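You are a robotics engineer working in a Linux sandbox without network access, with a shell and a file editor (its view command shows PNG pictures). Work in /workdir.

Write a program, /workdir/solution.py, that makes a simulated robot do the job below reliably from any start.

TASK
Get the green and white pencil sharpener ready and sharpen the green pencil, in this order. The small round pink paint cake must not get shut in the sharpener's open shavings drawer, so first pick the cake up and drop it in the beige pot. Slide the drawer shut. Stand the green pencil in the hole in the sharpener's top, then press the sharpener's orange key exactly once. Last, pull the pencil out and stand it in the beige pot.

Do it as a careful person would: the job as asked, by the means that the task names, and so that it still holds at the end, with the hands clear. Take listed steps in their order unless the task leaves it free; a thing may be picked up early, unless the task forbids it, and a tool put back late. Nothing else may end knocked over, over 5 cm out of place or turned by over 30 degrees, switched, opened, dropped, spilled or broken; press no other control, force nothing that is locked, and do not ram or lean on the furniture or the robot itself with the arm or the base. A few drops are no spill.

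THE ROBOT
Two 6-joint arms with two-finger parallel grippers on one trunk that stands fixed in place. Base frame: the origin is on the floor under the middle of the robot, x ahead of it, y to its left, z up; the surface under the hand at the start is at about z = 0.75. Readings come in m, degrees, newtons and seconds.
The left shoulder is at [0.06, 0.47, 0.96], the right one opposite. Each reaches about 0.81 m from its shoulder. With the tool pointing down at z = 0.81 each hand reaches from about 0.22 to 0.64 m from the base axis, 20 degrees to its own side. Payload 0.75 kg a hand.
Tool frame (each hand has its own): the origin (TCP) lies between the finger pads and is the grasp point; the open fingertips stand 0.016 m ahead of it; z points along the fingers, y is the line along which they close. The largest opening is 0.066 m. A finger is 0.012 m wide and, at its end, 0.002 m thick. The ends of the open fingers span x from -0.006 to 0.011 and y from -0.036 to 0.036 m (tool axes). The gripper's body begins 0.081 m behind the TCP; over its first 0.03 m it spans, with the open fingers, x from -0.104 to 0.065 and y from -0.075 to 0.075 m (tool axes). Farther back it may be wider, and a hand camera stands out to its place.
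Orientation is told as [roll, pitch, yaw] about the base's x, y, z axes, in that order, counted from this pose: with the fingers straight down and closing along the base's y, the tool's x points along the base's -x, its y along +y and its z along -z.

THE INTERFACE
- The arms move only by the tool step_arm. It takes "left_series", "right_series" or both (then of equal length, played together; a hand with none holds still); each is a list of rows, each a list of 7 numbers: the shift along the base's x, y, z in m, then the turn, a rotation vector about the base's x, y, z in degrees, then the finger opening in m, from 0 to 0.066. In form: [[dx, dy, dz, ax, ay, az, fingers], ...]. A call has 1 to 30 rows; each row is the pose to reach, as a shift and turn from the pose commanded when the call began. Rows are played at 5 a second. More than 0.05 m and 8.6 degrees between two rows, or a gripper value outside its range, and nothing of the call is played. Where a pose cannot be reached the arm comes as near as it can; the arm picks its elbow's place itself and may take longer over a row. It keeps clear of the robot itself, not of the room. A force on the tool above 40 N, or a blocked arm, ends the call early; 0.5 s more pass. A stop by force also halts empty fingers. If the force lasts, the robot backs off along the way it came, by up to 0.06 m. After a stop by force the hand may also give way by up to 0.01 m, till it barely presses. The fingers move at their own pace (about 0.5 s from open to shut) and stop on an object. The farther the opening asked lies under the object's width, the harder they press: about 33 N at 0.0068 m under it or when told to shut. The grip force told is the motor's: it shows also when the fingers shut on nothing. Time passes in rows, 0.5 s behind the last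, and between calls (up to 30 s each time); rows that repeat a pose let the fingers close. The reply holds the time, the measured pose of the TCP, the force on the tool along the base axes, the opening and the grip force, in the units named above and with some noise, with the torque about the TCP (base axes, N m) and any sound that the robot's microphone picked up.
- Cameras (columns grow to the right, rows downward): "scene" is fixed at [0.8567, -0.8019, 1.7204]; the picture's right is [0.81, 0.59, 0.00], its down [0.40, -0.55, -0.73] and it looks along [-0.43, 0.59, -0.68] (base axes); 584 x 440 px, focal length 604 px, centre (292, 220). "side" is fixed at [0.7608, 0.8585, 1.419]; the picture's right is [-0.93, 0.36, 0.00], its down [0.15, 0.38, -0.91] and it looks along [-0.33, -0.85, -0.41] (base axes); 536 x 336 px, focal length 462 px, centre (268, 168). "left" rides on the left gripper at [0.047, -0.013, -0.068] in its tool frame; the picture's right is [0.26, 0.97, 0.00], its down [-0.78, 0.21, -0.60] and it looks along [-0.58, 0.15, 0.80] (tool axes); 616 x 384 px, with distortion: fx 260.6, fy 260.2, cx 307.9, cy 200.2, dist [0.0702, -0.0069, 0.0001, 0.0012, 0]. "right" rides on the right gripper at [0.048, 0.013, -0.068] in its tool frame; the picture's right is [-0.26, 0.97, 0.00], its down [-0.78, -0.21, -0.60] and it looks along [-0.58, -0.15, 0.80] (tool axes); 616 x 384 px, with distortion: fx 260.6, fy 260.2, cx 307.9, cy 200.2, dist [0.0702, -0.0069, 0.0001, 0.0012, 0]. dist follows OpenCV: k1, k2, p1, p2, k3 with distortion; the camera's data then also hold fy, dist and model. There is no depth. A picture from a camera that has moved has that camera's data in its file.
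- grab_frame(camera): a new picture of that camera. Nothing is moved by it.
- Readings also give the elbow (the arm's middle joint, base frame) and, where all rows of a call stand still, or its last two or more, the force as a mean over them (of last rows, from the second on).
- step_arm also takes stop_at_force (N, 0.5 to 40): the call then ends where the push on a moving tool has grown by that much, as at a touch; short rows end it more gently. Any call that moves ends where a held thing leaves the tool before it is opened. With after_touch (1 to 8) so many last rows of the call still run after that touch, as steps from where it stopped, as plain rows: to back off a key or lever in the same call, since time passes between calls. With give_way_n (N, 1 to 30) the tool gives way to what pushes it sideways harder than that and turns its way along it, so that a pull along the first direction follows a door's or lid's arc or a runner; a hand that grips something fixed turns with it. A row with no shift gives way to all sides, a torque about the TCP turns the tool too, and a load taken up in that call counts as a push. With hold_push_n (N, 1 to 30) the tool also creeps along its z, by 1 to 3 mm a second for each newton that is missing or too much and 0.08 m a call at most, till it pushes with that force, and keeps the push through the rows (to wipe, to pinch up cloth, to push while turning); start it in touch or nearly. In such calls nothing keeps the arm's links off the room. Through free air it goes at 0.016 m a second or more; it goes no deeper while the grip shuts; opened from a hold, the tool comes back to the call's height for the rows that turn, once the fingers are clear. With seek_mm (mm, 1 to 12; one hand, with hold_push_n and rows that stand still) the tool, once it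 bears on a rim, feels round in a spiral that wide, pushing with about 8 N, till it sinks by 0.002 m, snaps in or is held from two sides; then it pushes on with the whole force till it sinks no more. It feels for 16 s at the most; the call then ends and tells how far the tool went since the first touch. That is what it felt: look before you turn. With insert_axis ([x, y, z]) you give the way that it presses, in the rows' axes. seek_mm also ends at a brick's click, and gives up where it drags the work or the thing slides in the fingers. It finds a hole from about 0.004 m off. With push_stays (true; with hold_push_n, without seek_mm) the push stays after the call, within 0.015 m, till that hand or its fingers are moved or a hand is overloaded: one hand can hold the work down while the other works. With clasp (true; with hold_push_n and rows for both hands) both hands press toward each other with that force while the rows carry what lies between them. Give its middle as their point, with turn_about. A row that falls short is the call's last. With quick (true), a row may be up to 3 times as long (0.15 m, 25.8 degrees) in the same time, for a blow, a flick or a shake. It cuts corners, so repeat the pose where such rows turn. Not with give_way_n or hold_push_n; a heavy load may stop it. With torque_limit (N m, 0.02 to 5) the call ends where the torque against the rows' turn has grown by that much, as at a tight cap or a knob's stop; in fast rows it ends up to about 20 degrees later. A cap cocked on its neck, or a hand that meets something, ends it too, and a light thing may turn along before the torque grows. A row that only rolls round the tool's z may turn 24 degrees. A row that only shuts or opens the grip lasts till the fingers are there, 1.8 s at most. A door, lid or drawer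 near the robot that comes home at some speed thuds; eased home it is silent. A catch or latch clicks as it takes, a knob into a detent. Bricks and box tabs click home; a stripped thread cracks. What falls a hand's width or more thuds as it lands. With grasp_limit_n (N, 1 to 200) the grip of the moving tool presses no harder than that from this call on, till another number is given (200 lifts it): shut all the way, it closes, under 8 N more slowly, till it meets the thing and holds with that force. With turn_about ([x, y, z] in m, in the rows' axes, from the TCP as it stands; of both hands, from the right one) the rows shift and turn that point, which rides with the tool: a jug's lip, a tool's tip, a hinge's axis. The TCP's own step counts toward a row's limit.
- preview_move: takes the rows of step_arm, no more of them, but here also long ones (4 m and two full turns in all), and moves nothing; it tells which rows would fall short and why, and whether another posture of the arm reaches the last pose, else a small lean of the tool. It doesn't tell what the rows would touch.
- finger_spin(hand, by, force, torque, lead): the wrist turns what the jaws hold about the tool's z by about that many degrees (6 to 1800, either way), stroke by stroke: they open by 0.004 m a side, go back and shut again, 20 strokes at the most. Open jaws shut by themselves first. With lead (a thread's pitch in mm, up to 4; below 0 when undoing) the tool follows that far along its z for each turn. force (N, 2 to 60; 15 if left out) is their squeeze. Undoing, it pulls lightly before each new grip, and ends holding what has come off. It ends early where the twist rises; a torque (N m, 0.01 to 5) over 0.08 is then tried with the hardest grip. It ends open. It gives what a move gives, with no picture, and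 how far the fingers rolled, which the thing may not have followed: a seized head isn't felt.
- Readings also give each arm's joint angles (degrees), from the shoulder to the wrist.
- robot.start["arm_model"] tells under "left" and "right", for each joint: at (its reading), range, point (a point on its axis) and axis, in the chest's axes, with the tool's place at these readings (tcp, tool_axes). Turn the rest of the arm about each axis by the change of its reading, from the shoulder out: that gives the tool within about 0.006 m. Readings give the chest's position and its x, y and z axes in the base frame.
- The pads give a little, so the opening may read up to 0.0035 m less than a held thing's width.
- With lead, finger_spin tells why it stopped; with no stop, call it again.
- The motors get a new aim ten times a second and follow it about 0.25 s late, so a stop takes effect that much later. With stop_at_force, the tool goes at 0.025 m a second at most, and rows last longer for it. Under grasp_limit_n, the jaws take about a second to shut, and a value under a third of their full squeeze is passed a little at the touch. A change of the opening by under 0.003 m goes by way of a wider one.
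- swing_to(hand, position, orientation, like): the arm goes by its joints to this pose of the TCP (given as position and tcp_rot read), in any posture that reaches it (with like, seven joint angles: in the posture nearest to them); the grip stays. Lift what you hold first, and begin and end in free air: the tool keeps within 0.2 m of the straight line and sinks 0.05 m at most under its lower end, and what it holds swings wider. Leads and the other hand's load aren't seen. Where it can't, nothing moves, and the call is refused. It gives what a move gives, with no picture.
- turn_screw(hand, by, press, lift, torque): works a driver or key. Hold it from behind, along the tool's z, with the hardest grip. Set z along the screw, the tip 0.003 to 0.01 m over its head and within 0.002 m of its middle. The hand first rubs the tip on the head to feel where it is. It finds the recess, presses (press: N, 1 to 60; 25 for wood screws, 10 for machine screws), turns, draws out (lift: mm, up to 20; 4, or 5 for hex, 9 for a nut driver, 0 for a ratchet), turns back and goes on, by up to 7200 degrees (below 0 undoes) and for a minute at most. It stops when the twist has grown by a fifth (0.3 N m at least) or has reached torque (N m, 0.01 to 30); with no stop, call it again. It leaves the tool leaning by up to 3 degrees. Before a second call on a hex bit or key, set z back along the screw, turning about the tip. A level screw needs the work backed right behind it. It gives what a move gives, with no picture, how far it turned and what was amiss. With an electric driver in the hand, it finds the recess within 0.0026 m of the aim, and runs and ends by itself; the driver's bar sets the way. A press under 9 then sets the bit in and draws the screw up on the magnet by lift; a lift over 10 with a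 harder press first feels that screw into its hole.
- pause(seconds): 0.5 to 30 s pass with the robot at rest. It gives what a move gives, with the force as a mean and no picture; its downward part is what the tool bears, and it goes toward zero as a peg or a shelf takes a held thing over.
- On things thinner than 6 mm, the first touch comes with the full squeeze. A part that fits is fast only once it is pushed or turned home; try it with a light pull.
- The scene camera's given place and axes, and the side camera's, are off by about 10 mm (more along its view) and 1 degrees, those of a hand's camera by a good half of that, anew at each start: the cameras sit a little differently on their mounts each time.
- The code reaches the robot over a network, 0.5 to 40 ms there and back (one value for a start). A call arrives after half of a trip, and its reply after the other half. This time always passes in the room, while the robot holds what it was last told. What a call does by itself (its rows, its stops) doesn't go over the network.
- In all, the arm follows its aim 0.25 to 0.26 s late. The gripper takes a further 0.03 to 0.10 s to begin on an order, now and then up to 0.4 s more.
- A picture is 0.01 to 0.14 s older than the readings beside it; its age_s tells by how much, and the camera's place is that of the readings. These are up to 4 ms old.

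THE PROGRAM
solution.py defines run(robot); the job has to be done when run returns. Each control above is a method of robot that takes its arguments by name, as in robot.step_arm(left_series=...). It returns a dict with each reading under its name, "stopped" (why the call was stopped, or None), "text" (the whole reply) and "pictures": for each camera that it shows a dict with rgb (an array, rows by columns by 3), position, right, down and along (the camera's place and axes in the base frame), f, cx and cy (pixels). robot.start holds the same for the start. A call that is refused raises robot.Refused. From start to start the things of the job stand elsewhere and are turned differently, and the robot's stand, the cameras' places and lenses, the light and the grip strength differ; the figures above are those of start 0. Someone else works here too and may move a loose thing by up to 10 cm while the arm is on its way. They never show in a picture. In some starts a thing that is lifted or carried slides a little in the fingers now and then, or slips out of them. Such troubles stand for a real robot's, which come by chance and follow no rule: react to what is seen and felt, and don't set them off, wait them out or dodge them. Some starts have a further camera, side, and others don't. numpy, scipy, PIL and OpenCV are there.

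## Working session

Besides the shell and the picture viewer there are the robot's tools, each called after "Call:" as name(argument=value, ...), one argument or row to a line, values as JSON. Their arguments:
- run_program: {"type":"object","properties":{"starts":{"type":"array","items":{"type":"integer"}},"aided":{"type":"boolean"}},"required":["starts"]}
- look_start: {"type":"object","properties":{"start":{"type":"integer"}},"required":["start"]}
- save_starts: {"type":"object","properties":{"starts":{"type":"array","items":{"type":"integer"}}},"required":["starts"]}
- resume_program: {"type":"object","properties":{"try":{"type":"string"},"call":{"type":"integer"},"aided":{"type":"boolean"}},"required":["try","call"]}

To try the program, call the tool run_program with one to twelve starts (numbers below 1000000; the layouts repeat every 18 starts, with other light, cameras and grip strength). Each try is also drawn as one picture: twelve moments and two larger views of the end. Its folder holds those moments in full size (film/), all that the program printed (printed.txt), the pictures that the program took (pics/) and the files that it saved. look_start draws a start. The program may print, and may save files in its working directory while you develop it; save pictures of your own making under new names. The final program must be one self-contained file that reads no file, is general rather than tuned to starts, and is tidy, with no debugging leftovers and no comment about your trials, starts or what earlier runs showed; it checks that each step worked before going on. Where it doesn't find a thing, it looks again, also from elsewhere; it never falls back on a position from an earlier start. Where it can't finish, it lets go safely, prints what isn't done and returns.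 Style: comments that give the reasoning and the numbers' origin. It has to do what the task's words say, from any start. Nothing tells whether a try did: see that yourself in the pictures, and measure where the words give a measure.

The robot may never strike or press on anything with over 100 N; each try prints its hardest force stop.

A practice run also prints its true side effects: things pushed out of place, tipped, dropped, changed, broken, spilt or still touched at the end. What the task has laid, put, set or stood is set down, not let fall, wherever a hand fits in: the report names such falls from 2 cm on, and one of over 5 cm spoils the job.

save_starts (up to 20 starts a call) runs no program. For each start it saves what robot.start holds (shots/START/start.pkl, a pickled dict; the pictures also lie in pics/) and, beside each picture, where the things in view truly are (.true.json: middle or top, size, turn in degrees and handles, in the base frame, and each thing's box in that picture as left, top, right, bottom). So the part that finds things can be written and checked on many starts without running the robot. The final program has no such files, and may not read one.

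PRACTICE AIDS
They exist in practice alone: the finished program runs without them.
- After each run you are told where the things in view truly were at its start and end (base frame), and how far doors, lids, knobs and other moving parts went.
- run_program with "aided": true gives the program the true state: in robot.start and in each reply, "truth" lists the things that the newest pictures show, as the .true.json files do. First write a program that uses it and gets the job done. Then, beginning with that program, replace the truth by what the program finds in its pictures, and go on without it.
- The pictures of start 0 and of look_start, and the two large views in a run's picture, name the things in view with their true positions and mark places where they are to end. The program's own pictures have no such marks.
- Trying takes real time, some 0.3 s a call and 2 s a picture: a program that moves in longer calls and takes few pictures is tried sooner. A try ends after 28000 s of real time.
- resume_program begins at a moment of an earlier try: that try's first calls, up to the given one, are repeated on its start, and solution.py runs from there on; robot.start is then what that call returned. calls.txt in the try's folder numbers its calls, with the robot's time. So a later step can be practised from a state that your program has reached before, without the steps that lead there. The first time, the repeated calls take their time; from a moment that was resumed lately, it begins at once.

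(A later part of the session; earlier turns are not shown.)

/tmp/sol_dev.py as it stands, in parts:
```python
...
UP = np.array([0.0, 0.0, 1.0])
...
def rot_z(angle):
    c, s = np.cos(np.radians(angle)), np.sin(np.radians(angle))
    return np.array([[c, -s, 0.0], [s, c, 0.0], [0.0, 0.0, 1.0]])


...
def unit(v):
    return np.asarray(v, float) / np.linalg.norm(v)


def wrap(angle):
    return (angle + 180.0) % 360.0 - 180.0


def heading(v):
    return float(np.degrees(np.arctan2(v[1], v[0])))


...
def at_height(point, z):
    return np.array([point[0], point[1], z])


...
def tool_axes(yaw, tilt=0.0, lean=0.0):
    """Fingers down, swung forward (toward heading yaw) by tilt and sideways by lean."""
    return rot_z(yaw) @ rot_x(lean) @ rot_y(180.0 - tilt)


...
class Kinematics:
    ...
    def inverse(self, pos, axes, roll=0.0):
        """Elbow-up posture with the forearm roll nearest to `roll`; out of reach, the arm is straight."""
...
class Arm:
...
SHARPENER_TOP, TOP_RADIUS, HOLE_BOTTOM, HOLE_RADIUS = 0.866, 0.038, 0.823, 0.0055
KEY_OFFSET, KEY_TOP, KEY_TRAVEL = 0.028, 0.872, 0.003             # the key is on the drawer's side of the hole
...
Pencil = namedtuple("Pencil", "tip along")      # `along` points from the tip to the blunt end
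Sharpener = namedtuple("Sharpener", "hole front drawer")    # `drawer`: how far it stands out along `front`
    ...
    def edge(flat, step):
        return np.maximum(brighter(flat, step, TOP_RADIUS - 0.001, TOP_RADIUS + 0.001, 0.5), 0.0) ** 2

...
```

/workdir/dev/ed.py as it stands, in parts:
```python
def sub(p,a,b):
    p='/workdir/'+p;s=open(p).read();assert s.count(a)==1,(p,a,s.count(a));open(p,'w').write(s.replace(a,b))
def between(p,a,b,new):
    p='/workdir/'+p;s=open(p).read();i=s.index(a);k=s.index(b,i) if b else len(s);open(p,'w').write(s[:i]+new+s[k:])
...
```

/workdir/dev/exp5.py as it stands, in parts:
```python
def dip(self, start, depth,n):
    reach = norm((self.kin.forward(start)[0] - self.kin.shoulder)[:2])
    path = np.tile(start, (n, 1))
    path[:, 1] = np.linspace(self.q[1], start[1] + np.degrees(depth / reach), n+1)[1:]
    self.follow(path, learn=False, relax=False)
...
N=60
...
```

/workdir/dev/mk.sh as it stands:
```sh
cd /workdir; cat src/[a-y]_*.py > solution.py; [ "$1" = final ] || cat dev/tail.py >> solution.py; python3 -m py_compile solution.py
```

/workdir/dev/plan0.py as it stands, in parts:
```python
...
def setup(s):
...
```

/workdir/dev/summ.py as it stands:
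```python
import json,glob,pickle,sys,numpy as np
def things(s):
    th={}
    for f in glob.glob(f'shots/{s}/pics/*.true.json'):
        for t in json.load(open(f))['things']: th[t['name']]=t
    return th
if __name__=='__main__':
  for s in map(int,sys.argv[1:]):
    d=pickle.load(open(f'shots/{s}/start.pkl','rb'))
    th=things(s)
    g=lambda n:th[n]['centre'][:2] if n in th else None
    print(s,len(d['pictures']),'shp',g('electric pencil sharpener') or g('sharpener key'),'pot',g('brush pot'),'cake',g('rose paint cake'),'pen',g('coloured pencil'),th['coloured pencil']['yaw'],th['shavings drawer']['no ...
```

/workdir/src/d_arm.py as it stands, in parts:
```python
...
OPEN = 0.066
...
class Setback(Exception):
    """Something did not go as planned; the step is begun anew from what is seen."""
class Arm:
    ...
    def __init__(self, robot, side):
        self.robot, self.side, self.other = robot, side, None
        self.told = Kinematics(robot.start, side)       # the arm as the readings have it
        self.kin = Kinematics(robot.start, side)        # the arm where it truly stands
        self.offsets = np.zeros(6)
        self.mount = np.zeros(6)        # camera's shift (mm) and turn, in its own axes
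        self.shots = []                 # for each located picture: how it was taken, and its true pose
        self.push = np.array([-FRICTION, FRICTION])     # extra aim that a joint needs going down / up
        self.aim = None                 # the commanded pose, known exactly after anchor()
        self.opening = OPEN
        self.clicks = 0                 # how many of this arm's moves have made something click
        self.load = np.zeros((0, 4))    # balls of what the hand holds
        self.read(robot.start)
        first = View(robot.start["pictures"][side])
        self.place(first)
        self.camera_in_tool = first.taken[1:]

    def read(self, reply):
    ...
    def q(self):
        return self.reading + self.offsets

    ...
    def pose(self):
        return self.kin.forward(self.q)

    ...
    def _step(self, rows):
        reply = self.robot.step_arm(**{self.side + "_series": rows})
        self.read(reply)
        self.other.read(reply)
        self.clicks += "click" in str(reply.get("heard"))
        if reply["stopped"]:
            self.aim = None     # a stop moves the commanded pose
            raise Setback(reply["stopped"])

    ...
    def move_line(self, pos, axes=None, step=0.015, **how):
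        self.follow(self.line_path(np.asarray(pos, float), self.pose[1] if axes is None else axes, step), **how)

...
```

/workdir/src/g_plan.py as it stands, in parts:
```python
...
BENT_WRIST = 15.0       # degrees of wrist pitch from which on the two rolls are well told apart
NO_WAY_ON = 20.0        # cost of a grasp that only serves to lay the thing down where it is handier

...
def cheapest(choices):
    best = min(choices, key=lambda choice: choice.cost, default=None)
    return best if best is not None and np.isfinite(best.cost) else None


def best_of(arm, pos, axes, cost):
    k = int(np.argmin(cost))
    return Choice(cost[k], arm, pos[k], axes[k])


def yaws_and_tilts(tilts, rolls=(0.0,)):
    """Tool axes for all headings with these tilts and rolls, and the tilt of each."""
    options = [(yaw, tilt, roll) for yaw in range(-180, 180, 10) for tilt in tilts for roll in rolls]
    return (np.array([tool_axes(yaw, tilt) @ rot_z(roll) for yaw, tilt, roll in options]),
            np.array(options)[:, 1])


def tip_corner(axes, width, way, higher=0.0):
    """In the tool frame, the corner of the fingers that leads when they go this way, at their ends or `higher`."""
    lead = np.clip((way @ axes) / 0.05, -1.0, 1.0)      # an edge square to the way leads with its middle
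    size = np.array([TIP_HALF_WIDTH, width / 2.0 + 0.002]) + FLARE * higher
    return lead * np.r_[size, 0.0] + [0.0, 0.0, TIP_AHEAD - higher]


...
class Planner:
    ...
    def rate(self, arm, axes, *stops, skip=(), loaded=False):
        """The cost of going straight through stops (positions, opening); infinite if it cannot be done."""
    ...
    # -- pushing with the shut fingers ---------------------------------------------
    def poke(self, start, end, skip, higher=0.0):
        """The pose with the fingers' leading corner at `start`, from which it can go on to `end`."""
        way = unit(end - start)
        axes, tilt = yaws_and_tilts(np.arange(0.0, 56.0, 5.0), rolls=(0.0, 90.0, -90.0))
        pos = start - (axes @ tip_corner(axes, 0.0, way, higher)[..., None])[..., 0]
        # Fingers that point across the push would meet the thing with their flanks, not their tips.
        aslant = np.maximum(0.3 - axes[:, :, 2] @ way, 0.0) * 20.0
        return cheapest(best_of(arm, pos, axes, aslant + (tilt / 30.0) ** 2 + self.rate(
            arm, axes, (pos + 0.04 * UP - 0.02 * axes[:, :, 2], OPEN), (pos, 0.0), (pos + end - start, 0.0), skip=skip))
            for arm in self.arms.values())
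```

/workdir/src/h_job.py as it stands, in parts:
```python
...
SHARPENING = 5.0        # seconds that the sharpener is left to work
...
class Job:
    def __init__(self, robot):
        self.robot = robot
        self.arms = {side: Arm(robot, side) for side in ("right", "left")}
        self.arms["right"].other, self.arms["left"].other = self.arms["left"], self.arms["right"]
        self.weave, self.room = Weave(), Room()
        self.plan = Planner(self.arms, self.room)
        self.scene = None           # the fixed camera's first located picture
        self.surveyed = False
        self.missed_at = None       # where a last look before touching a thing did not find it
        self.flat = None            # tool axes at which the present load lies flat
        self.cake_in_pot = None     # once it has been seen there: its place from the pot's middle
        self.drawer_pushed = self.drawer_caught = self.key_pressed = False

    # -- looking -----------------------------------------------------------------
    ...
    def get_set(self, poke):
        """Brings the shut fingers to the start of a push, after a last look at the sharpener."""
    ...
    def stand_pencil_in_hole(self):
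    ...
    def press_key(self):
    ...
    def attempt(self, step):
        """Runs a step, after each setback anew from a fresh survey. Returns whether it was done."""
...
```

```bash
cd /workdir && sed -n 260,510p src/h_*
```

```text
        arm.grip(0.0)
        arm.move_line(pos, axes, step=0.01)
        arm.settle(pos, axes)
        return arm

    @staticmethod
    def push_till_click(arm, poke, shifts, step):
        """Pushes on from the start of a poke, only ever farther, and no more once something has clicked."""
        clicks = arm.clicks
        for shift in shifts:
            if arm.clicks == clicks:
                arm.move_line(poke.pos + shift, poke.axes, step=step, learn=False, relax=False)

    def drawer_is_shut(self):
        """The pictures are good to 3 mm; once the catch has clicked they only have to rule out a rebound."""
        return self.drawer_pushed and self.room.sharpener.drawer < (0.006 if self.drawer_caught else 0.003)

    def shut_drawer(self):
        if self.drawer_is_shut():
            return
        hole, front, out = self.room.sharpener
        tab = at_height(hole, TAB_TOP - 0.002) + front * TAB_END
        stroke = max(out, 0.0) + 0.012
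        # The tab is thin, so the fingers reach well down past it and push with their flank.
        poke = self.plan.poke(tab + stroke * front, tab - 0.003 * front, ["tab", "drawer"], higher=0.011)
        arm = self.get_set(poke)
        clicks = arm.clicks
        # By stages, with the height put right on the way; the soft arm has to be sent a little too far.
        stages = [0.5 * stroke] + [stroke + beyond for beyond in (-0.006, 0.003, 0.007, 0.011)]
        self.push_till_click(arm, poke, [-stage * front for stage in stages], 0.005)
        self.drawer_pushed, self.room.sharpener = True, Sharpener(hole, front, 0.0)
        # Level at first, so as not to drag the drawer out again.
        arm.move_line(arm.pose[0] + 0.02 * front, poke.axes, step=0.008, learn=False)
        arm.move_line(arm.pose[0] - 0.03 * poke.axes[:, 2], learn=False)
        self.drawer_caught |= arm.clicks > clicks
        self.room.sharpener = self.watch(lambda views: find_sharpener(views, hole), tab, least=1)
        if self.room.sharpener is None or not self.drawer_is_shut():
            raise Setback("the drawer is not seen to be shut")

    # -- steps 3 and 5: the pencil -------------------------------------------------
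    def hold_pencil(self, arm, pencil):
        """Notes how the hand holds the pencil that is seen there."""
        pos, axes = arm.pose
        held = Pencil((pencil.tip - pos) @ axes, pencil.along @ axes)
        stations = np.linspace(0.004, PENCIL_LENGTH, 12)[:, None]
        arm.load = np.c_[held.tip + stations * held.along, np.full(len(stations), PENCIL_RADIUS)]
        self.flat = rot_y(180.0) @ shortest_turn(held.along, held.along * [1.0, 0.0, 0.0])
        return held

    def take_pencil(self, places):
        pencil = self.room.pencil
        grasp = self.plan.pencil_grasp(places)

        def is_there(view):
            return pencil_is_at(view, pencil, pencil.tip + pencil.along * ((grasp.pos - pencil.tip) @ pencil.along))

        arm = self.take(pencil.tip + PENCIL_LENGTH * pencil.along, grasp, PENCIL_OPENING, PENCIL_WIDTHS, is_there)
        held, self.room.pencil = self.hold_pencil(arm, pencil), None
        way = -BACK_OFF * grasp.axes[:, 2] if is_lying(pencil) else pull_out(pencil)
        arm.move_line(arm.pose[0] + way, step=0.008, learn=False)
        self.check_grip(arm, PENCIL_WIDTHS)
        return arm, held

    def update_hole(self, views):
        hole = find_hole(views, self.room.sharpener.hole)
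        if hole is None:
            return False
        self.room.sharpener = self.room.sharpener._replace(hole=hole)
        # Each hand's picture is shifted till it has the top at this very place, so its own error drops out.
        for view in views:
            own = find_hole([view], hole) if view.taken else None
            if own is not None and norm(own - hole) < 0.004:
                view.pos = view.pos + hole - own
        return True

    def update_pot(self, views):
        if any(pot_is_at(view, self.room.pot) for view in views):
            return True
        # Its rim is best seen from above; one picture is too little to tell a new place.
        pot = find_pot(views + [self.look_at(self.room.pot, (60, 75), views)])
        if pot is not None:
            self.room.pot = pot
        return pot is not None

    def see_held_pencil(self, arm, held, update_place, least):
        """Measures the held pencil, and in the same pictures the place where it is to go."""
        pos, axes = arm.pose

        def finder(views):
            ends = find_green_stick(views) if update_place(views) else None
            if ends is None:
                return None
            ends = ends[np.argsort(ends[:, 2])]
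            along = unit(ends[1] - ends[0])
            in_hand = norm(np.cross(pos + 0.008 * axes[:, 2] - ends[0], along)) < 0.025
            return Pencil(ends[0] - along * PENCIL_CONE, along) if in_hand else None

        pencil = self.watch(finder, pos + axes @ held.tip + 0.02 * UP, least, (25, 40, 55), axes @ held.along)
        self.check_grip(arm, PENCIL_WIDTHS)
        if pencil is None:
            raise Setback("the held pencil or its place was not made out")
        return self.hold_pencil(arm, pencil)

    def bring_pencil(self, arm, held, goal):
        """Brings the pencil to the mouth of one of the goal's places, and looks till it is truly there."""
        # The fixed camera and one hand's picture are good to 3 mm; for less it takes two of the hand's.
        least = 1 if goal.tolerance > 0.003 else 2
        extra = 0.035       # at first with room for a pencil that has slid in the fingers
        for _ in range(ROUNDS):
            put, (_, way_in, _) = self.plan.pencil_put(arm, held, goal.places())
            if not np.isfinite(put.cost):
                raise Setback("held like this, the pencil cannot be brought there")
            hover = put.pos - way_in + extra * UP
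            if turn_between(put.axes, arm.pose[1]) > 12.0 or norm(hover - arm.pose[0]) > 0.06:
                self.approach(put, hover - put.pos)
            else:
                self.make_room(arm, hover, put.axes)
                arm.move_line(hover, put.axes, step=0.008)
                arm.settle(hover, put.axes, ON_LINE, held.tip)
            held = self.see_held_pencil(arm, held, goal.update, least)
            put, (target, way_in, _) = self.plan.pencil_put(arm, held, goal.places())
            if not extra and np.isfinite(put.cost):
                pos, axes = arm.pose
                off = pos + axes @ held.tip - target.tip + way_in
                if norm(off * [1.0, 1.0, 0.4]) < goal.tolerance and turn_between(put.axes, axes) < 12.0:
                    return put, held, way_in
            extra = 0.0
        raise Setback("the pencil does not come to the right place")

    def hole_places(self):
        pencil = Pencil(at_height(self.room.sharpener.hole, HOLE_BOTTOM), UP)
        return [(pencil, (HOLE_BOTTOM - SHARPENER_TOP - 0.012) * UP, 0.0)]

    def pencil_in_hole(self):
        tip, along = self.room.pencil
        return along[2] > 0.9 and norm(tip - at_height(self.room.sharpener.hole, HOLE_BOTTOM)) < 0.012

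    def see_standing_pencil(self, least):
        tip, along = self.room.pencil
        self.room.pencil = self.watch(find_pencil, tip + 0.115 * along, least, (30, 45), along)
        if self.room.pencil is None:
            raise Setback("the pencil is out of sight")

    def lower_pencil(self, arm, held, put, way_in, shares):
        """Goes in by these shares of the way, and no farther once the tip stays behind: it has struck something."""
        self.make_room(arm, put.pos, put.axes)
        for share in shares:
            pos = put.pos - (1.0 - share) * way_in
            free = share < 0.25
            arm.move_line(pos, put.axes, step=0.005, learn=free)
            arm.settle(pos, put.axes, ON_LINE if free else 2.0 * ON_LINE, held.tip, tries=5 if free else 1, learn=free)
            if (pos - arm.pose[0]) @ unit(way_in) > 0.006:
                break

    def stand_pencil(self, goal):
        """Takes the pencil, stands it in the hole or the pot and lets go; never while it hangs in the air."""
        arm, held = self.take_pencil(goal.places())
        for _ in range(3):
            put, held, way_in = self.bring_pencil(arm, held, goal)
            self.lower_pencil(arm, held, put, way_in, goal.shares)
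            pos, axes = arm.pose
            if (put.pos - pos) @ unit(way_in) < goal.deep_enough:
                self.room.pencil = Pencil(pos + axes @ held.tip, axes @ held.along)
                self.let_go(arm, PENCIL_OPENING, -BACK_OFF * put.axes[:, 2])
                return
            arm.move_line(put.pos - way_in, put.axes, step=0.008, learn=False)
        raise Setback("the pencil does not go in")

    def stand_pencil_in_hole(self):
        if self.pencil_in_hole():
            return
        # The hole is 4 mm wider than the pencil, and the pointed tip finds it from a little farther off.
        self.stand_pencil(Goal(self.hole_places, self.update_hole, 0.003, (0.0, 0.2, 0.5, 0.75, 1.0), 0.006))
        self.see_standing_pencil(least=1)
        if not self.pencil_in_hole():
            raise Setback("the pencil does not stand in the hole")

    def pot_places(self):
        """The pencil leans, as it will when let go, with its tip at the wall and if it can be beside the cake."""
        places = []
        for way in map(level, range(0, 360, 45)):
            along = unit(UP + 0.5 * way)
            on_cake = norm((self.cake_in_pot + 0.027 * way)[:2]) < CAKE_RADIUS + 0.008
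            tip = at_height(self.room.pot - 0.027 * way, POT_FLOOR + 0.002 + CAKE_HEIGHT * on_cake)
            places.append((Pencil(tip, along), along / along[2] * (tip[2] - POT_RIM - 0.02), 1.5 * on_cake))
        return places

    def pencil_in_pot(self):
        tip, along = self.room.pencil
        return along[2] > 0.6 and tip[2] < POT_RIM - 0.05 and norm((tip - self.room.pot)[:2]) < POT_RADIUS + 0.005

    def stand_pencil_in_pot(self):
        if self.pencil_in_pot():
            return
        if self.pencil_in_hole():       # it has play there, and may lean another way since the key was pressed
            self.see_standing_pencil(least=2)
        # If the tip comes to stand on the cake, that will do.
        self.stand_pencil(Goal(self.pot_places, self.update_pot, 0.005, (0.0, 0.5, 0.85, 1.0), CAKE_HEIGHT + 0.008))
        self.see_standing_pencil(least=2)
        if not self.pencil_in_pot():
            raise Setback("the pencil does not stand in the pot")

    # -- step 4: the key -----------------------------------------------------------
    def press_key(self):
        if self.key_pressed:
            return
        self.stand_pencil_in_hole()
        hole, front, _ = self.room.sharpener
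        key = at_height(hole + KEY_OFFSET * front, KEY_TOP)
        poke = self.plan.poke(key + 0.008 * UP, key - KEY_TRAVEL * UP, ["key", "top"])
        arm = self.get_set(poke)
        clicks = arm.clicks
        try:
            # The arm gives a millimetre for about 1.5 N, so this presses the key home with 10 to 20 N.
            self.push_till_click(arm, poke, [-(0.008 + depth) * UP for depth in (0.011, 0.015)], 0.003)
            arm.move_line(poke.pos + 0.02 * UP - 0.02 * poke.axes[:, 2], poke.axes, learn=False)
        finally:
            self.key_pressed = arm.clicks > clicks
        if not self.key_pressed:
            raise Setback("the key did not click")
        self.robot.pause(seconds=SHARPENING)

    def attempt(self, step):
        """Runs a step, after each setback anew from a fresh survey. Returns whether it was done."""
        for _ in range(TRIES):
            try:
                if not self.surveyed:
                    self.survey()
                step()
                return True
            except (Setback, self.robot.Refused) as setback:
                print("setback:", setback)
                self.surveyed = False
        return False


def run(robot):
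    job = Job(robot)
    steps = [("drop the cake in the pot", job.drop_cake), ("shut the drawer", job.shut_drawer),
             ("stand the pencil in the hole", job.stand_pencil_in_hole), ("press the key", job.press_key),
             ("stand the pencil in the pot", job.stand_pencil_in_pot)]
    while steps and job.attempt(steps[0][1]):
        steps.pop(0)
    job.surveyed = True
    if not job.attempt(job.clear_hands):
        steps.append(("clear the hands", job.clear_hands))
    print("not done: " + "; ".join(name for name, _ in steps) if steps else "done")
```

```bash
cd /workdir && cat dev/tail.py dev/plan1.py dev/exp5.py dev/mkexp.sh dev/exp_head.py dev/ed.py; ls runs | tail -30
```

```text
import pickle,traceback,time
np.set_printoptions(precision=4,suppress=True,linewidth=200)
_run=run;LOG=dict(views=[],events=[]);JOB=[]
def now():return max(a.reply['time'] for a in JOB[0].arms.values())
def mm(x):return np.round(np.asarray(x)*1e3,1)
def note(*a):
    line='%.0f v%d '%(now(),len(LOG['views']))+' '.join(str(x) for x in a);LOG['events'].append(line);open('notes.txt','a').write(line+'\n')
def hook(cls,name,after=None,before=None):
    f=getattr(cls,name)
    def g(self,*a,**k):
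        if before:before(self,*a,**k)
        r=f(self,*a,**k)
        if after:after(self,r,*a,**k)
        return r
    setattr(cls,name,g)
def _look(j,v,arm=None):
    v.cam=arm.side if arm else 'scene';v.q={s:a.q.copy() for s,a in j.arms.items()};v.poses={s:a.pose for s,a in j.arms.items()};v.t=now()
    LOG['views'].append(dict(v.__dict__))
    if not v.located:note('unlocated',v.cam)
hook(Job,'look',_look)
hook(Arm,'read',before=lambda a,reply:setattr(a,'reply',reply))
hook(Job,'__init__',lambda j,r,robot:JOB.append(j))
hook(Job,'survey',lambda j,r:note('survey','cake',j.room.cake,'pot',j.room.pot,j.room.sharpener,j.room.pencil))
for n in('drop_cake','shut_drawer','stand_pencil_in_hole','press_key','stand_pencil_in_pot','lay_down'):hook(Job,n,before=lambda j,*a,n=n:note('>>',n))
def _d(c):
    if c is None:return None
    z=c.axes[:,2];return '%s c%.1f t%d h%d'%(c.arm.side[0],c.cost,np.degrees(np.arccos(-z[2])),heading(z)),c.pos
hook(Job,'approach',before=lambda j,c,o:note('approach',_d(c)))
hook(Job,'take',lambda j,r,p,g,*a:note('took',mm(g.arm.pose[0]-g.pos),'w',mm(g.arm.width)))
hook(Job,'hold_pencil',lambda j,h,arm,p:note('held',mm(h.tip),h.along,'tip',p.tip,'hole',j.room.sharpener.hole))
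hook(Job,'shut_drawer',lambda j,r,**k:note('sharpener',j.room.sharpener))
hook(Job,'update_pot',lambda j,r,v:note('pot',r,j.room.pot))
hook(Job,'see_standing_pencil',lambda j,r,least:note('standing',j.room.pencil))
hook(Arm,'settle',lambda a,r,p,ax,tolerance=0,point=np.zeros(3),**k:note('  settled',a.side[0],mm(a.pose[0]+a.pose[1]@point-p-ax@point)))
def _f0(a,path,**k):a.q0=a.q.copy()
hook(Arm,'follow',lambda a,r,path,**k:open('moves.txt','a').write('%.0f %s n%d want %s err %s push %s F %s w %.1f %s\n'%(now(),a.side[0],len(path),(path[-1]-a.q0).round(2),(a.q-path[-1]).round(2),np.where(path[-1]>a.q0,a.push[1],a.push[0]).round(2),a.reply[a.side+'_force'],a.width*1e3,[t.get('now') for t in a.reply.get('truth',[]) if 'drawer' in t['name'] or 'key' in t['name']])),before=_f0)
_play=Arm._play
def _p(a,aims):
    try:_play(a,aims)
    finally:
        s={k:v for k,v in a.reply.items() if 'heard' in k and v}
        if s:note('SOUND',s)
Arm._play=_p
_si=Setback.__init__
def _s(self,*a):
    _si(self,*a);note('SETBACK',*a)
Setback.__init__=_s
def run(robot):
    try:_run(robot)
    finally:
        for a in JOB[0].arms.values():note(a.side,a.offsets.round(2),mm(a.kin.shoulder-a.told.shoulder),a.mount.round(1),len(a.shots))
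        LOG['weave']=JOB[0].weave.origin;LOG['start']={k:v for k,v in robot.start.items() if k!='pictures'}
        pickle.dump(LOG,open('views.pkl','wb'))
# ---- injected drops, aided runs only
_tr=Job.travel;CNT=dict(n=0,done=False)
def _travel(j,arm,goal):
    if 'truth' in j.robot.start and not CNT['done']:
        kind=int(round(abs(j.robot.start['left_position'][0])*1e4))%4
        held=arm if len(arm.load) else arm.other if len(arm.other.load) else None
        phase=None if held is None else 'cake' if len(held.load)==1 else 'pot' if j.key_pressed else 'hole'
        if (kind,phase,held is arm) in((0,'cake',True),(1,'hole',True),(2,'hole',False),(3,'pot',True)):
            CNT['done']=True;path=j.plan.route(arm,goal);arm.follow(path[:len(path)//2+1],learn=False)
            note('INJECT',kind,held.pose[0]);held._step([[0.]*6+[0.066]]*3);held._step([[0.]*6+[0.]]*3);raise Setback('injected slip')
    _tr(j,arm,goal)
Job.travel=_travel
exec(open('/workdir/dev/plan0.py').read().split("if __name__")[0])
def d(c):
    if c is None or not np.isfinite(c.cost):return 'NONE'
    z=c.axes[:,2];return '%s%.1f t%d b%d'%(c.arm.side[0],c.cost,np.degrees(np.arccos(-z[2])),c.arm.kin.inverse(c.pos,c.axes)[2]-c.arm.kin.crank)
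for s in range(18):
    arms,room,P=setup(s);t=time.time();o=[]
    g=P.cake_grasp();o.append(d(g)+' > '+d(P.cake_release(g.arm,np.array([0,0,0.012]),g.axes)))
    o[-1]+=' sl%d'%angle_between(P.cake_release(g.arm,np.array([0,0,0.012]),g.axes).axes@g.axes[2],UP)+' %.1fs'%(time.time()-t);room.cake=None;h,f,_=room.sharpener;tab=at_height(h,0.781)+f*TAB_END
    o.append('dr '+d(P.poke(tab+f*0.066,tab-f*0.003,['tab','drawer'],0.011)));room.sharpener=Sharpener(h,f,0.)
    hole=[(Pencil(at_height(h,HOLE_BOTTOM),UP),-0.055*UP,0.)];g=P.pencil_grasp(hole);o.append('pen '+d(g))
    if g:
        held=Pencil(g.axes.T@(room.pencil.tip-g.pos),g.axes.T@room.pencil.along);o.append('ins '+d(P.pencil_put(g.arm,held,hole)[0]))
    room.pencil=hole[0][0];k=at_height(h,KEY_TOP)+KEY_OFFSET*f;o.append('key '+d(P.poke(k+0.008*UP,k-0.003*UP,['key','top'])))
    g=P.pencil_grasp(pot_places(room));o.append('out '+d(g))
    if g:
        held=Pencil(g.axes.T@(room.pencil.tip-g.pos),g.axes.T@room.pencil.along);o.append('pot '+d(P.pencil_put(g.arm,held,pot_places(room))[0]))
    print(s,' | '.join(o))
def dip(self, start, depth,n):
    reach = norm((self.kin.forward(start)[0] - self.kin.shoulder)[:2])
    path = np.tile(start, (n, 1))
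    path[:, 1] = np.linspace(self.q[1], start[1] + np.degrees(depth / reach), n+1)[1:]
    self.follow(path, learn=False, relax=False)
def run(robot):
    r,arms=rig(robot,RUN);arm=arms[SIDE];arm.opening=0.0;arm.anchor()
    pos,axes=arm.pose;rng=np.random.default_rng(2)
    K0=pos+axes@tip_corner(axes,0.0,-UP)-0.008*UP;T0=np.array(key(r)[0]['centre'])*[1,1,0]
    room=Room();P=Planner(arms,room);front=level(181.)
    yaw0=heading(axes[:,2])
    for tilt,roll,lean,width,n,depth in CONFIGS:
        K=K0+np.array(key(r)[0]['centre'])*[1,1,0]-T0
        hole=at_height(K-KEY_OFFSET*front,K[2]-0.006);room.sharpener=Sharpener(hole,front,0.);room.pencil=Pencil(at_height(hole,HOLE_BOTTOM),UP)
        A=np.array([tool_axes(y,tilt,lean)@rot_z(roll) for y in np.arange(-70,71,5)])
        ps=K+0.008*UP-(A@tip_corner(A,width,-UP)[...,None])[...,0]
        cost=P.rate(arm,A,(ps+0.03*UP,width),(ps,width),(ps-0.011*UP,width),skip=['key','top','body'])
        if not np.isfinite(cost).any():print(tilt,roll,lean,width,'not able');continue
        k=cost.argmin();axes=A[k];pos=ps[k]
        arm.move_line(arm.pose[0]+0.05*UP-0.06*arm.pose[1][:,2]*[1,1,0]);arm.grip(width)
        arm.follow(arm.joint_path(arm.q,arm.solve(pos+0.05*UP-0.06*axes[:,2]*[1,1,0],axes)))
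        arm.move_line(pos+0.02*UP,axes);arm.move_line(pos,axes);arm.settle(pos,axes);L=[];stops=0
        for i in range(N):
          try:
            p=pos+rng.uniform(-0.002,0.002,3)*[1,1,0]+np.array(key(r)[0]['centre'])*[1,1,0]-T0-(K-K0)
            arm.move_line(p,axes,step=0.01)
            if norm(arm.pose[0]-p)>0.002:arm.move_line(p,axes,step=0.01)
            p0=arm.pose[0];q=arm.q
            dip(arm,q,depth+(p0-p)[2],n)
            h=r.last.get('heard') or ''
            L.append([h.count('click'),key(r)[0]['now']*1e3,r.last[SIDE+'_force'][2],(arm.pose[0]-p)[2]*1e3])
            dip(arm,q,-0.006,2)
            L[-1].append((r.last.get('heard') or '').count('click'))
          except Setback as e:stops+=1;arm.move_line(pos+0.01*UP,axes)
        L=np.array([l for l in L if len(l)==5])
        print(tilt,roll,lean,width,n,depth,'yaw %d c%.1f'%(heading(axes[:,2]),cost[k]),'clicks',np.bincount(L[:,0].astype(int)),'up',np.bincount(L[:,4].astype(int)),'short',(L[:,1]<2.7).sum(),'Fz',np.percentile(L[:,2],[0,50,100]).round(),'dz',np.median(L[:,3]).round(1),'stops',stops)
N=60
CONFIGS=[(t,90,0,0.0,16,0.021) for t in (54,56,58,60,62,64,66)]+[(60,94,0,0.0,16,0.021),(60,-94,0,0.0,16,0.021)]+[(52,90,0,0.0,2,0.021)]*2
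cd /workdir; python3 - "$@" <<'P'
import sys,re,glob
run,side,exp=sys.argv[1:4]
N=open(run+'/notes.txt').read()
off={s:[float(x) for x in re.search(r'v\d+ %s \[(.*?)\]'%s,N).group(1).split()] for s in('left','right')}
s=''.join(open(f).read() for f in sorted(glob.glob('src/[a-y]_*.py')))
s+='\nRUN=%r;SIDE=%r;OFF={k:np.array(v) for k,v in %r.items()}\n'%(run,side,off)+open('dev/exp_head.py').read()+open(exp).read()
open('solution.py','w').write(s)
P

import pickle,re
np.set_printoptions(precision=4,suppress=True,linewidth=200)
def rig(robot,d):
    D=pickle.load(open('/workdir/'+d+'/views.pkl','rb'));sn=pickle.load(open('/workdir/shots/0/start.pkl','rb'))
    st=dict(D['start']);st.update(robot.start);st['pictures']=sn['pictures']
    class R:
        Refused=robot.Refused;start=st
        def __getattr__(s,n):
            f=getattr(robot,n)
            def g(**k):
                r=f(**k);R.last=r;return r
            return g
    r=R();arms={s:Arm(r,s) for s in('right','left')};arms['right'].other,arms['left'].other=arms['left'],arms['right']
    for s,a in arms.items():a.offsets=OFF[s]
    return r,arms
def key(r):return [t for t in r.last.get('truth',[]) if 'key' in t['name']]
def sub(p,a,b):
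    p='/workdir/'+p;s=open(p).read();assert s.count(a)==1,(p,a,s.count(a));open(p,'w').write(s.replace(a,b))
def between(p,a,b,new):
    p='/workdir/'+p;s=open(p).read();i=s.index(a);k=s.index(b,i) if b else len(s);open(p,'w').write(s[:i]+new+s[k:])
A,B,C,D,E,F,G,H=['src/'+n+'.py' for n in('a_geometry','b_kinematics','c_view','d_arm','e_find','f_room','g_plan','h_job')]
T='dev/tail.py'
021_start108
021_start109
021_start110
021_start111
022_start100
022_start103
022_start107
023_start125
024_start200
024_start201
024_start202
024_start203
024_start204
024_start205
024_start206
024_start207
024_start208
024_start209
024_start210
024_start211
025_start211
026_start200
027_start200
028_start109
029_start109
030_start109
031_start109
032_start109
033_start109
034_start205
```

```bash
cd /workdir && cat > /tmp/k1.py <<'E'
exec(open('/workdir/dev/plan0.py').read().split("if __name__")[0])
for s in range(18):
    arms,room,P=setup(s);room.cake=None;h,f,_=room.sharpener;room.sharpener=Sharpener(h,f,0.)
    room.pencil=Pencil(at_height(h,HOLE_BOTTOM),UP);k=at_height(h,KEY_TOP)+KEY_OFFSET*f
    o=[]
    for skip in (['key','top'],['key','top','body']):
      for arm in arms.values():
        options=[(yaw,59.,roll) for yaw in range(-180,180,5) for roll in (90,-90)]
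        axes=np.array([tool_axes(y,t)@rot_z(r) for y,t,r in options])
        pos=k+0.008*UP-(axes@tip_corner(axes,0.0,-UP)[...,None])[...,0]
        c=P.rate(arm,axes,(pos+0.04*UP-0.02*axes[:,:,2],OPEN),(pos,0.0),(pos-0.011*UP,0.0),skip=skip)
        j=c.argmin();q=arm.kin.inverse(pos[j],axes[j])
        o.append('%s c%.1f n%d yaw%d rel%d r%d b%d w%d'%(arm.side[0],c[j],np.isfinite(c).sum(),options[j][0],wrap(options[j][0]-heading(-f)),options[j][2],q[2]-arm.kin.crank,q[4]) if np.isfinite(c[j]) else arm.side[0]+' NONE')
    print(s,k[:2].round(2),round(heading(f)),' | '.join(o))
E
sh dev/mk.sh; sed -n 1,30p dev/plan0.py; python3 /tmp/k1.py
```

```text
exec(open('/workdir/dev/lib.py').read())
from summ import things
def setup(s):
    class RB:pass
    rb=RB();rb.start=pickle.load(open('shots/%d/start.pkl'%s,'rb'))
    arms={k:Arm(rb,k) for k in('left','right')};room=Room();P=Planner(arms,room);th=things(s);c=lambda n:np.array(th[n]['centre'])
    room.cake=c('rose paint cake')+[0,0,0.006];room.pot=c('brush pot')+[0,0,0.05]
    h=at_height(c('shavings drawer')+[0.074,0.002,0],0.866);room.sharpener=Sharpener(h,level(181),0.054)
    al=-level(th['coloured pencil']['yaw']);room.pencil=Pencil(c('coloured pencil')-0.085*al+[0,0,0.0005],al)
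    # stand-in for the carved clutter
    v=room.voxels-at_height(h,0);x,y,z=np.moveaxis(v,-1,0);room.table_end=1
    room.empty=~(((abs(y+0.12)<0.03)&(x>-0.04)&(z<0.9))|((abs(y+0.12)<0.07)&(x>-0.085)&(z<0.78))|((abs(y+0.34)<0.03)&(abs(x+0.164)<0.025)&(z<0.83))|((abs(y+0.245)<0.06)&(abs(x+0.13)<0.08)&(z<0.78)))
    for a in arms.values():a.reading=PARKED*MIRROR[a.side]
    return arms,room,P
def d(c):
    if c is None or not np.isfinite(c.cost):return 'NONE'
    z=c.axes[:,2];return '%s %.1f t%d h%d'%(c.arm.side[0],c.cost,np.degrees(np.arccos(-z[2])),heading(z))
def pot_places(room):
    return [(Pencil(at_height(room.pot,POT_FLOOR+0.002)-0.027*level(a),unit(level(a)*0.5+UP)),-0.125*unit(level(a)*0.5+UP),0.) for a in range(0,360,45)]
if __name__=='__main__':
  for s in range(18):
    arms,room,P=setup(s);t=time.time();o=[]
    for a in arms.values():o.append(d(P.cake_grasp(a,0.058))+' > '+d(P.cake_release(a,np.array([0,0,0.012]),0.052)))
    room.cake=None;h,f,_=room.sharpener;tab=at_height(h,0.779)+f*TAB_END
    o.append('dr '+d(P.poke(tab+f*0.066,tab-f*0.002,['tab'])));room.sharpener=Sharpener(h,f,0.)
    hole=[(Pencil(at_height(h,HOLE_BOTTOM),UP),-0.058*UP,0.)];g=P.pencil_grasp(hole);o.append('pen '+d(g))
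    if g:
        held=Pencil(g.axes.T@(room.pencil.tip-g.pos),g.axes.T@room.pencil.along);o.append('g%d ins '%(1e3*norm(held.tip))+d(P.pencil_put(g.arm,held,hole)[0])+' f%d'%np.sign(held.tip[0]))
    room.pencil=hole[0][0];k=at_height(h,KEY_TOP)+KEY_OFFSET*f;o.append('key '+d(P.poke(k+0.01*UP,k-0.002*UP,['key','top'])))
    o.append('out '+d(P.pencil_grasp(pot_places(room))))
0 [ 0.59 -0.07] -179 l c0.7 n18 yaw-60 rel-61 r-90 b34 w24 | r c0.2 n17 yaw60 rel59 r90 b69 w26 | l c0.7 n18 yaw-60 rel-61 r-90 b34 w24 | r c0.2 n17 yaw60 rel59 r90 b69 w26
1 [ 0.59 -0.07] -179 l c0.7 n18 yaw-60 rel-61 r-90 b34 w24 | r c0.2 n17 yaw60 rel59 r90 b69 w26 | l c0.7 n18 yaw-60 rel-61 r-90 b34 w24 | r c0.2 n17 yaw60 rel59 r90 b69 w26
2 [ 0.59 -0.07] -179 l c0.7 n18 yaw-60 rel-61 r-90 b34 w24 | r c0.2 n17 yaw60 rel59 r90 b69 w26 | l c0.7 n18 yaw-60 rel-61 r-90 b34 w24 | r c0.2 n17 yaw60 rel59 r90 b69 w26
3 [ 0.59 -0.07] -179 l c0.7 n18 yaw-60 rel-61 r-90 b34 w24 | r c0.2 n17 yaw60 rel59 r90 b69 w26 | l c0.7 n18 yaw-60 rel-61 r-90 b34 w24 | r c0.2 n17 yaw60 rel59 r90 b69 w26
4 [ 0.59 -0.02] -179 l c0.3 n28 yaw-70 rel-71 r-90 b43 w34 | r c0.3 n16 yaw10 rel9 r-90 b52 w36 | l c0.3 n28 yaw-70 rel-71 r-90 b43 w34 | r c0.3 n16 yaw10 rel9 r-90 b52 w36
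5 [0.59 0.03] -179 l c0.2 n16 yaw-80 rel-81 r-90 b45 w48 | r c0.3 n24 yaw20 rel19 r-90 b43 w30 | l c0.2 n16 yaw-80 rel-81 r-90 b45 w48 | r c0.3 n24 yaw20 rel19 r-90 b43 w30
6 [0.59 0.03] -179 l c0.2 n16 yaw-80 rel-81 r-90 b45 w48 | r c0.3 n24 yaw20 rel19 r-90 b43 w30 | l c0.2 n16 yaw-80 rel-81 r-90 b45 w48 | r c0.3 n24 yaw20 rel19 r-90 b43 w30
7 [0.59 0.03] -179 l c0.2 n16 yaw-80 rel-81 r-90 b45 w48 | r c0.3 n24 yaw20 rel19 r-90 b43 w30 | l c0.2 n16 yaw-80 rel-81 r-90 b45 w48 | r c0.3 n24 yaw20 rel19 r-90 b43 w30
8 [ 0.59 -0.07] -179 l c0.7 n18 yaw-60 rel-61 r-90 b34 w24 | r c0.2 n17 yaw60 rel59 r90 b69 w26 | l c0.7 n18 yaw-60 rel-61 r-90 b34 w24 | r c0.2 n17 yaw60 rel59 r90 b69 w26
9 [0.59 0.03] -179 l c0.2 n16 yaw-80 rel-81 r-90 b45 w48 | r c0.3 n24 yaw20 rel19 r-90 b43 w30 | l c0.2 n16 yaw-80 rel-81 r-90 b45 w48 | r c0.3 n24 yaw20 rel19 r-90 b43 w30
10 [0.59 0.03] -179 l c0.2 n16 yaw-80 rel-81 r-90 b45 w48 | r c0.3 n24 yaw20 rel19 r-90 b43 w30 | l c0.2 n16 yaw-80 rel-81 r-90 b45 w48 | r c0.3 n24 yaw20 rel19 r-90 b43 w30
11 [0.59 0.03] -179 l c0.2 n16 yaw-80 rel-81 r-90 b45 w48 | r c0.3 n24 yaw20 rel19 r-90 b43 w30 | l c0.2 n16 yaw-80 rel-81 r-90 b45 w48 | r c0.3 n24 yaw20 rel19 r-90 b43 w30
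12 [ 0.64 -0.07] -179 l NONE | r c0.2 n14 yaw60 rel59 r90 b53 w30 | l NONE | r c0.2 n14 yaw60 rel59 r90 b53 w30
13 [ 0.59 -0.02] -179 l c0.3 n28 yaw-70 rel-71 r-90 b43 w34 | r c0.3 n16 yaw10 rel9 r-90 b52 w36 | l c0.3 n28 yaw-70 rel-71 r-90 b43 w34 | r c0.3 n16 yaw10 rel9 r-90 b52 w36
14 [ 0.59 -0.02] -179 l c0.3 n28 yaw-70 rel-71 r-90 b43 w34 | r c0.3 n16 yaw10 rel9 r-90 b52 w36 | l c0.3 n28 yaw-70 rel-71 r-90 b43 w34 | r c0.3 n16 yaw10 rel9 r-90 b52 w36
15 [ 0.59 -0.02] -179 l c0.3 n28 yaw-70 rel-71 r-90 b43 w34 | r c0.3 n16 yaw10 rel9 r-90 b52 w36 | l c0.3 n28 yaw-70 rel-71 r-90 b43 w34 | r c0.3 n16 yaw10 rel9 r-90 b52 w36
16 [ 0.59 -0.02] -179 l c0.3 n28 yaw-70 rel-71 r-90 b43 w34 | r c0.3 n16 yaw10 rel9 r-90 b52 w36 | l c0.3 n28 yaw-70 rel-71 r-90 b43 w34 | r c0.3 n16 yaw10 rel9 r-90 b52 w36
17 [ 0.59 -0.02] -179 l c0.3 n28 yaw-70 rel-71 r-90 b43 w34 | r c0.3 n16 yaw10 rel9 r-90 b52 w36 | l c0.3 n28 yaw-70 rel-71 r-90 b43 w34 | r c0.3 n16 yaw10 rel9 r-90 b52 w36
```

```bash
cd /workdir && python3 - <<'E'
exec(open('/workdir/dev/ed.py').read())
between(G,"    def poke(self, start, end, skip, higher=0.0):",None,'''    def poke(self, start, end, axes, cost, skip, higher=0.0):
        """The best of these tool axes to take the fingers' leading corner from `start` to `end`; the pose at start."""
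        pos = start - (axes @ tip_corner(axes, 0.0, unit(end - start), higher)[..., None])[..., 0]
        stops = (pos + 0.04 * UP - 0.02 * axes[:, :, 2], OPEN), (pos, 0.0), (pos + end - start, 0.0)
        return cheapest(best_of(arm, pos, axes, cost + self.rate(arm, axes, *stops, skip=skip))
                        for arm in self.arms.values())

    def drawer_push(self, start, end):
        axes, tilt = yaws_and_tilts(np.arange(0.0, 56.0, 5.0), rolls=(0.0, 90.0, -90.0))
        # Fingers that point across the push would meet the drawer with their flanks, not their tips.
        aslant = np.maximum(0.3 - axes[:, :, 2] @ unit(end - start), 0.0) * 20.0
        # The tab is thin, so the fingers reach 11 mm down past it.
        return self.poke(start, end, axes, aslant + (tilt / 30.0) ** 2, ["tab", "drawer"], higher=0.011)

    def key_press(self, key):
        """The key acts anew once it has come up by half a millimetre, so it is best not pressed with an edge."""
        axes, tilt = yaws_and_tilts((FLAT_FINGER, 45.0, 30.0, 15.0), rolls=(90.0, -90.0))
        return self.poke(key + KEY_GAP * UP, key - KEY_TRAVEL * UP, axes, 10.0 * (tilt != FLAT_FINGER), ["key", "top"])
''')
sub(G,'''NO_WAY_ON = 20.0 ''','''FLAT_FINGER = 59.0      # the tilt at which the tapered back of the lower finger lies flat on a level face
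KEY_GAP = 0.008         # the press begins this far over the key
NO_WAY_ON = 20.0 ''')
sub(D,'''self.clicks += "click" in str(reply.get("heard"))''','''self.clicks += str(reply.get("heard")).count("click")''')
sub(D,"# how many of this arm's moves have made something click","# how many clicks were heard while this arm moved")
between(H,"    @staticmethod\n    def push_till_click","    def drawer_is_shut","")
between(H,"        # The tab is thin, so the fingers reach well down past it","        self.drawer_pushed, self.room.sharpener = True",'''        poke = self.plan.drawer_push(tab + stroke * front, tab - 0.003 * front)
        arm = self.get_set(poke)
        clicks = arm.clicks
        # By stages till the catch clicks, with the height put right on the way; the soft arm is sent a little too far.
        for stage in [0.5 * stroke] + [stroke + beyond for beyond in (-0.006, 0.003, 0.007, 0.011)]:
            if arm.clicks == clicks:
                arm.move_line(poke.pos - stage * front, poke.axes, step=0.005, learn=False, relax=False)
''')
between(H,"    def press_key(self):","    def attempt(",'''    def press_key(self):
        """The key clicks each time that it acts, and it is never touched again after a click."""
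        if self.key_presses:
            return
        self.stand_pencil_in_hole()
        hole, front, _ = self.room.sharpener
        poke = self.plan.key_press(at_height(hole + KEY_OFFSET * front, KEY_TOP))
        arm = self.get_set(poke)
        start, clicks, too_high = arm.q, arm.clicks, arm.pose[0][2] - poke.pos[2]
        try:
            # The soft arm gives a millimetre for about 1 N, so this presses the key home with 10 to 15 N.
            for beyond in (0.010, 0.015):
                if arm.clicks == clicks:
                    arm.dip(start, too_high + KEY_GAP + KEY_TRAVEL + beyond)
            arm.dip(start, -0.012)
        finally:
            self.key_presses = arm.clicks - clicks
        arm.move_line(poke.pos + 0.03 * UP - 0.03 * poke.axes[:, 2], poke.axes, learn=False)
        if not self.key_presses:
            raise Setback("the key did not click")
        self.robot.pause(seconds=SHARPENING)

''')
sub(H,"        self.drawer_pushed = self.drawer_caught = self.key_pressed = False\n","        self.drawer_pushed = self.drawer_caught = False\n        self.key_presses = 0\n")
between(H,"    job.surveyed = True\n    if not job.attempt(job.clear_hands):",None,'''    undone = [name for name, _ in steps]
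    if job.key_presses > 1:
        undone.append("press the key only once (it clicked %d times)" % job.key_presses)
    job.surveyed = True
    if not job.attempt(job.clear_hands):
        undone.append("clear the hands")
    print("not done: " + "; ".join(undone) if undone else "done")
''')
sub(T,"j.key_pressed","j.key_presses")
sub('dev/plan1.py',"P.poke(tab+f*0.066,tab-f*0.003,['tab','drawer'],0.011)","P.drawer_push(tab+f*0.066,tab-f*0.003)")
sub('dev/plan1.py',"P.poke(k+0.008*UP,k-0.003*UP,['key','top'])","P.key_press(k)")
E
sh dev/mk.sh; python3 dev/plan1.py; grep -h SOUND runs/024*/notes.txt | sed 's/^[0-9]* v[0-9]* //' | sort | uniq -c
```

```text
0 r2.7 t37 b44 > r1.1 t29 b141 sl7 1.3s | dr r0.9 t25 b64 | pen r0.6 t0 b95 | ins r0.4 t90 b74 | key r0.2 t58 b69 | out r0.6 t90 b75 | pot r0.3 t64 b111
1 r3.0 t37 b37 > r1.1 t29 b134 sl7 1.5s | dr r0.9 t25 b64 | pen r0.6 t0 b93 | ins r0.2 t90 b77 | key r0.2 t58 b69 | out r0.6 t90 b75 | pot r0.2 t63 b103
2 l4.2 t29 b54 > l3.3 t60 b37 sl30 1.2s | dr r0.9 t25 b64 | pen r1.2 t12 b42 | ins r0.3 t100 b73 | key r0.2 t58 b69 | out r0.6 t90 b75 | pot r0.2 t64 b92
3 r0.7 t0 b48 > r0.5 t0 b107 sl0 2.5s | dr r1.0 t25 b64 | pen r0.6 t0 b48 | ins r0.2 t90 b77 | key r0.2 t58 b69 | out r0.6 t90 b75 | pot r0.3 t64 b98
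4 r0.8 t0 b51 > r0.5 t0 b83 sl0 1.8s | dr r1.3 t29 b61 | pen r0.6 t0 b63 | ins r0.3 t90 b67 | key l0.3 t58 b43 | out r0.7 t90 b65 | pot r0.3 t64 b76
5 r0.8 t7 b50 > r0.6 t0 b66 sl7 2.3s | dr l1.3 t29 b62 | pen l0.5 t0 b59 | ins l0.3 t90 b69 | key l0.2 t58 b45 | out l0.7 t90 b67 | pot l0.3 t64 b53
6 r0.7 t0 b40 > r0.5 t0 b107 sl0 2.6s | dr l1.3 t29 b62 | pen l0.5 t0 b57 | ins l0.3 t90 b69 | key l0.2 t58 b45 | out r0.7 t90 b51 | pot r0.2 t64 b93
7 r1.1 t15 b47 > r0.7 t0 b85 sl14 1.9s | dr l1.3 t29 b62 | pen l0.6 t10 b62 | ins l0.3 t100 b67 | key l0.2 t58 b45 | out r0.7 t90 b50 | pot r0.3 t63 b74
8 r0.8 t7 b47 > r0.6 t0 b88 sl7 2.6s | dr r0.9 t25 b64 | pen r0.6 t10 b88 | ins r0.3 t100 b75 | key r0.2 t58 b69 | out r0.6 t90 b75 | pot r0.3 t63 b78
9 r2.2 t29 b37 > r1.0 t15 b107 sl14 1.5s | dr l1.3 t29 b62 | pen l0.7 t10 b60 | ins l0.3 t100 b67 | key l0.2 t58 b45 | out r0.7 t90 b50 | pot r0.2 t64 b74
10 l1.6 t22 b40 > l0.9 t15 b62 sl7 1.0s | dr l1.3 t29 b62 | pen r0.6 t0 b54 | ins r0.3 t90 b55 | key l0.2 t58 b45 | out l0.7 t90 b67 | pot l0.4 t63 b63
11 r0.8 t7 b39 > r0.5 t0 b97 sl7 2.2s | dr l1.3 t29 b62 | pen l0.6 t0 b51 | ins l0.3 t90 b69 | key l0.2 t58 b45 | out r0.7 t90 b51 | pot r0.1 t64 b79
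12 r0.8 t7 b55 > r0.6 t0 b102 sl7 2.0s | dr r1.3 t29 b62 | pen r0.6 t0 b58 | ins r0.3 t90 b63 | key r0.2 t58 b53 | out r0.6 t90 b61 | pot r0.3 t63 b93
13 r0.8 t7 b47 > r0.6 t0 b89 sl7 2.2s | dr r1.3 t29 b60 | pen l1.0 t10 b41 | ins l0.3 t100 b55 | key l0.3 t58 b43 | out r0.7 t90 b65 | pot r0.3 t64 b78
14 r0.7 t0 b55 > r0.5 t0 b78 sl0 2.1s | dr r1.3 t29 b61 | pen l0.5 t0 b42 | ins l0.3 t90 b57 | key l0.3 t58 b43 | out r0.7 t90 b65 | pot r0.3 t63 b69
15 r1.9 t29 b46 > r1.0 t15 b117 sl14 1.6s | dr r1.3 t29 b61 | pen r0.5 t0 b59 | ins r0.3 t90 b67 | key l0.3 t58 b43 | out r0.6 t90 b65 | pot r0.3 t64 b90
16 l1.2 t15 b45 > l0.9 t15 b55 sl0 2.4s | dr r1.3 t29 b61 | pen r0.5 t0 b79 | ins r0.3 t90 b67 | key l0.3 t58 b43 | out r0.7 t90 b65 | pot r0.3 t64 b78
17 l2.3 t22 b71 > l1.8 t45 b45 sl22 1.2s | dr r1.3 t29 b61 | pen l0.6 t10 b41 | ins l0.3 t100 b55 | key l0.3 t58 b43 | out r0.6 t90 b65 | pot r0.3 t64 b99
     22 SOUND {'heard': 'click'}
      2 SOUND {'heard': 'click, click'}
```

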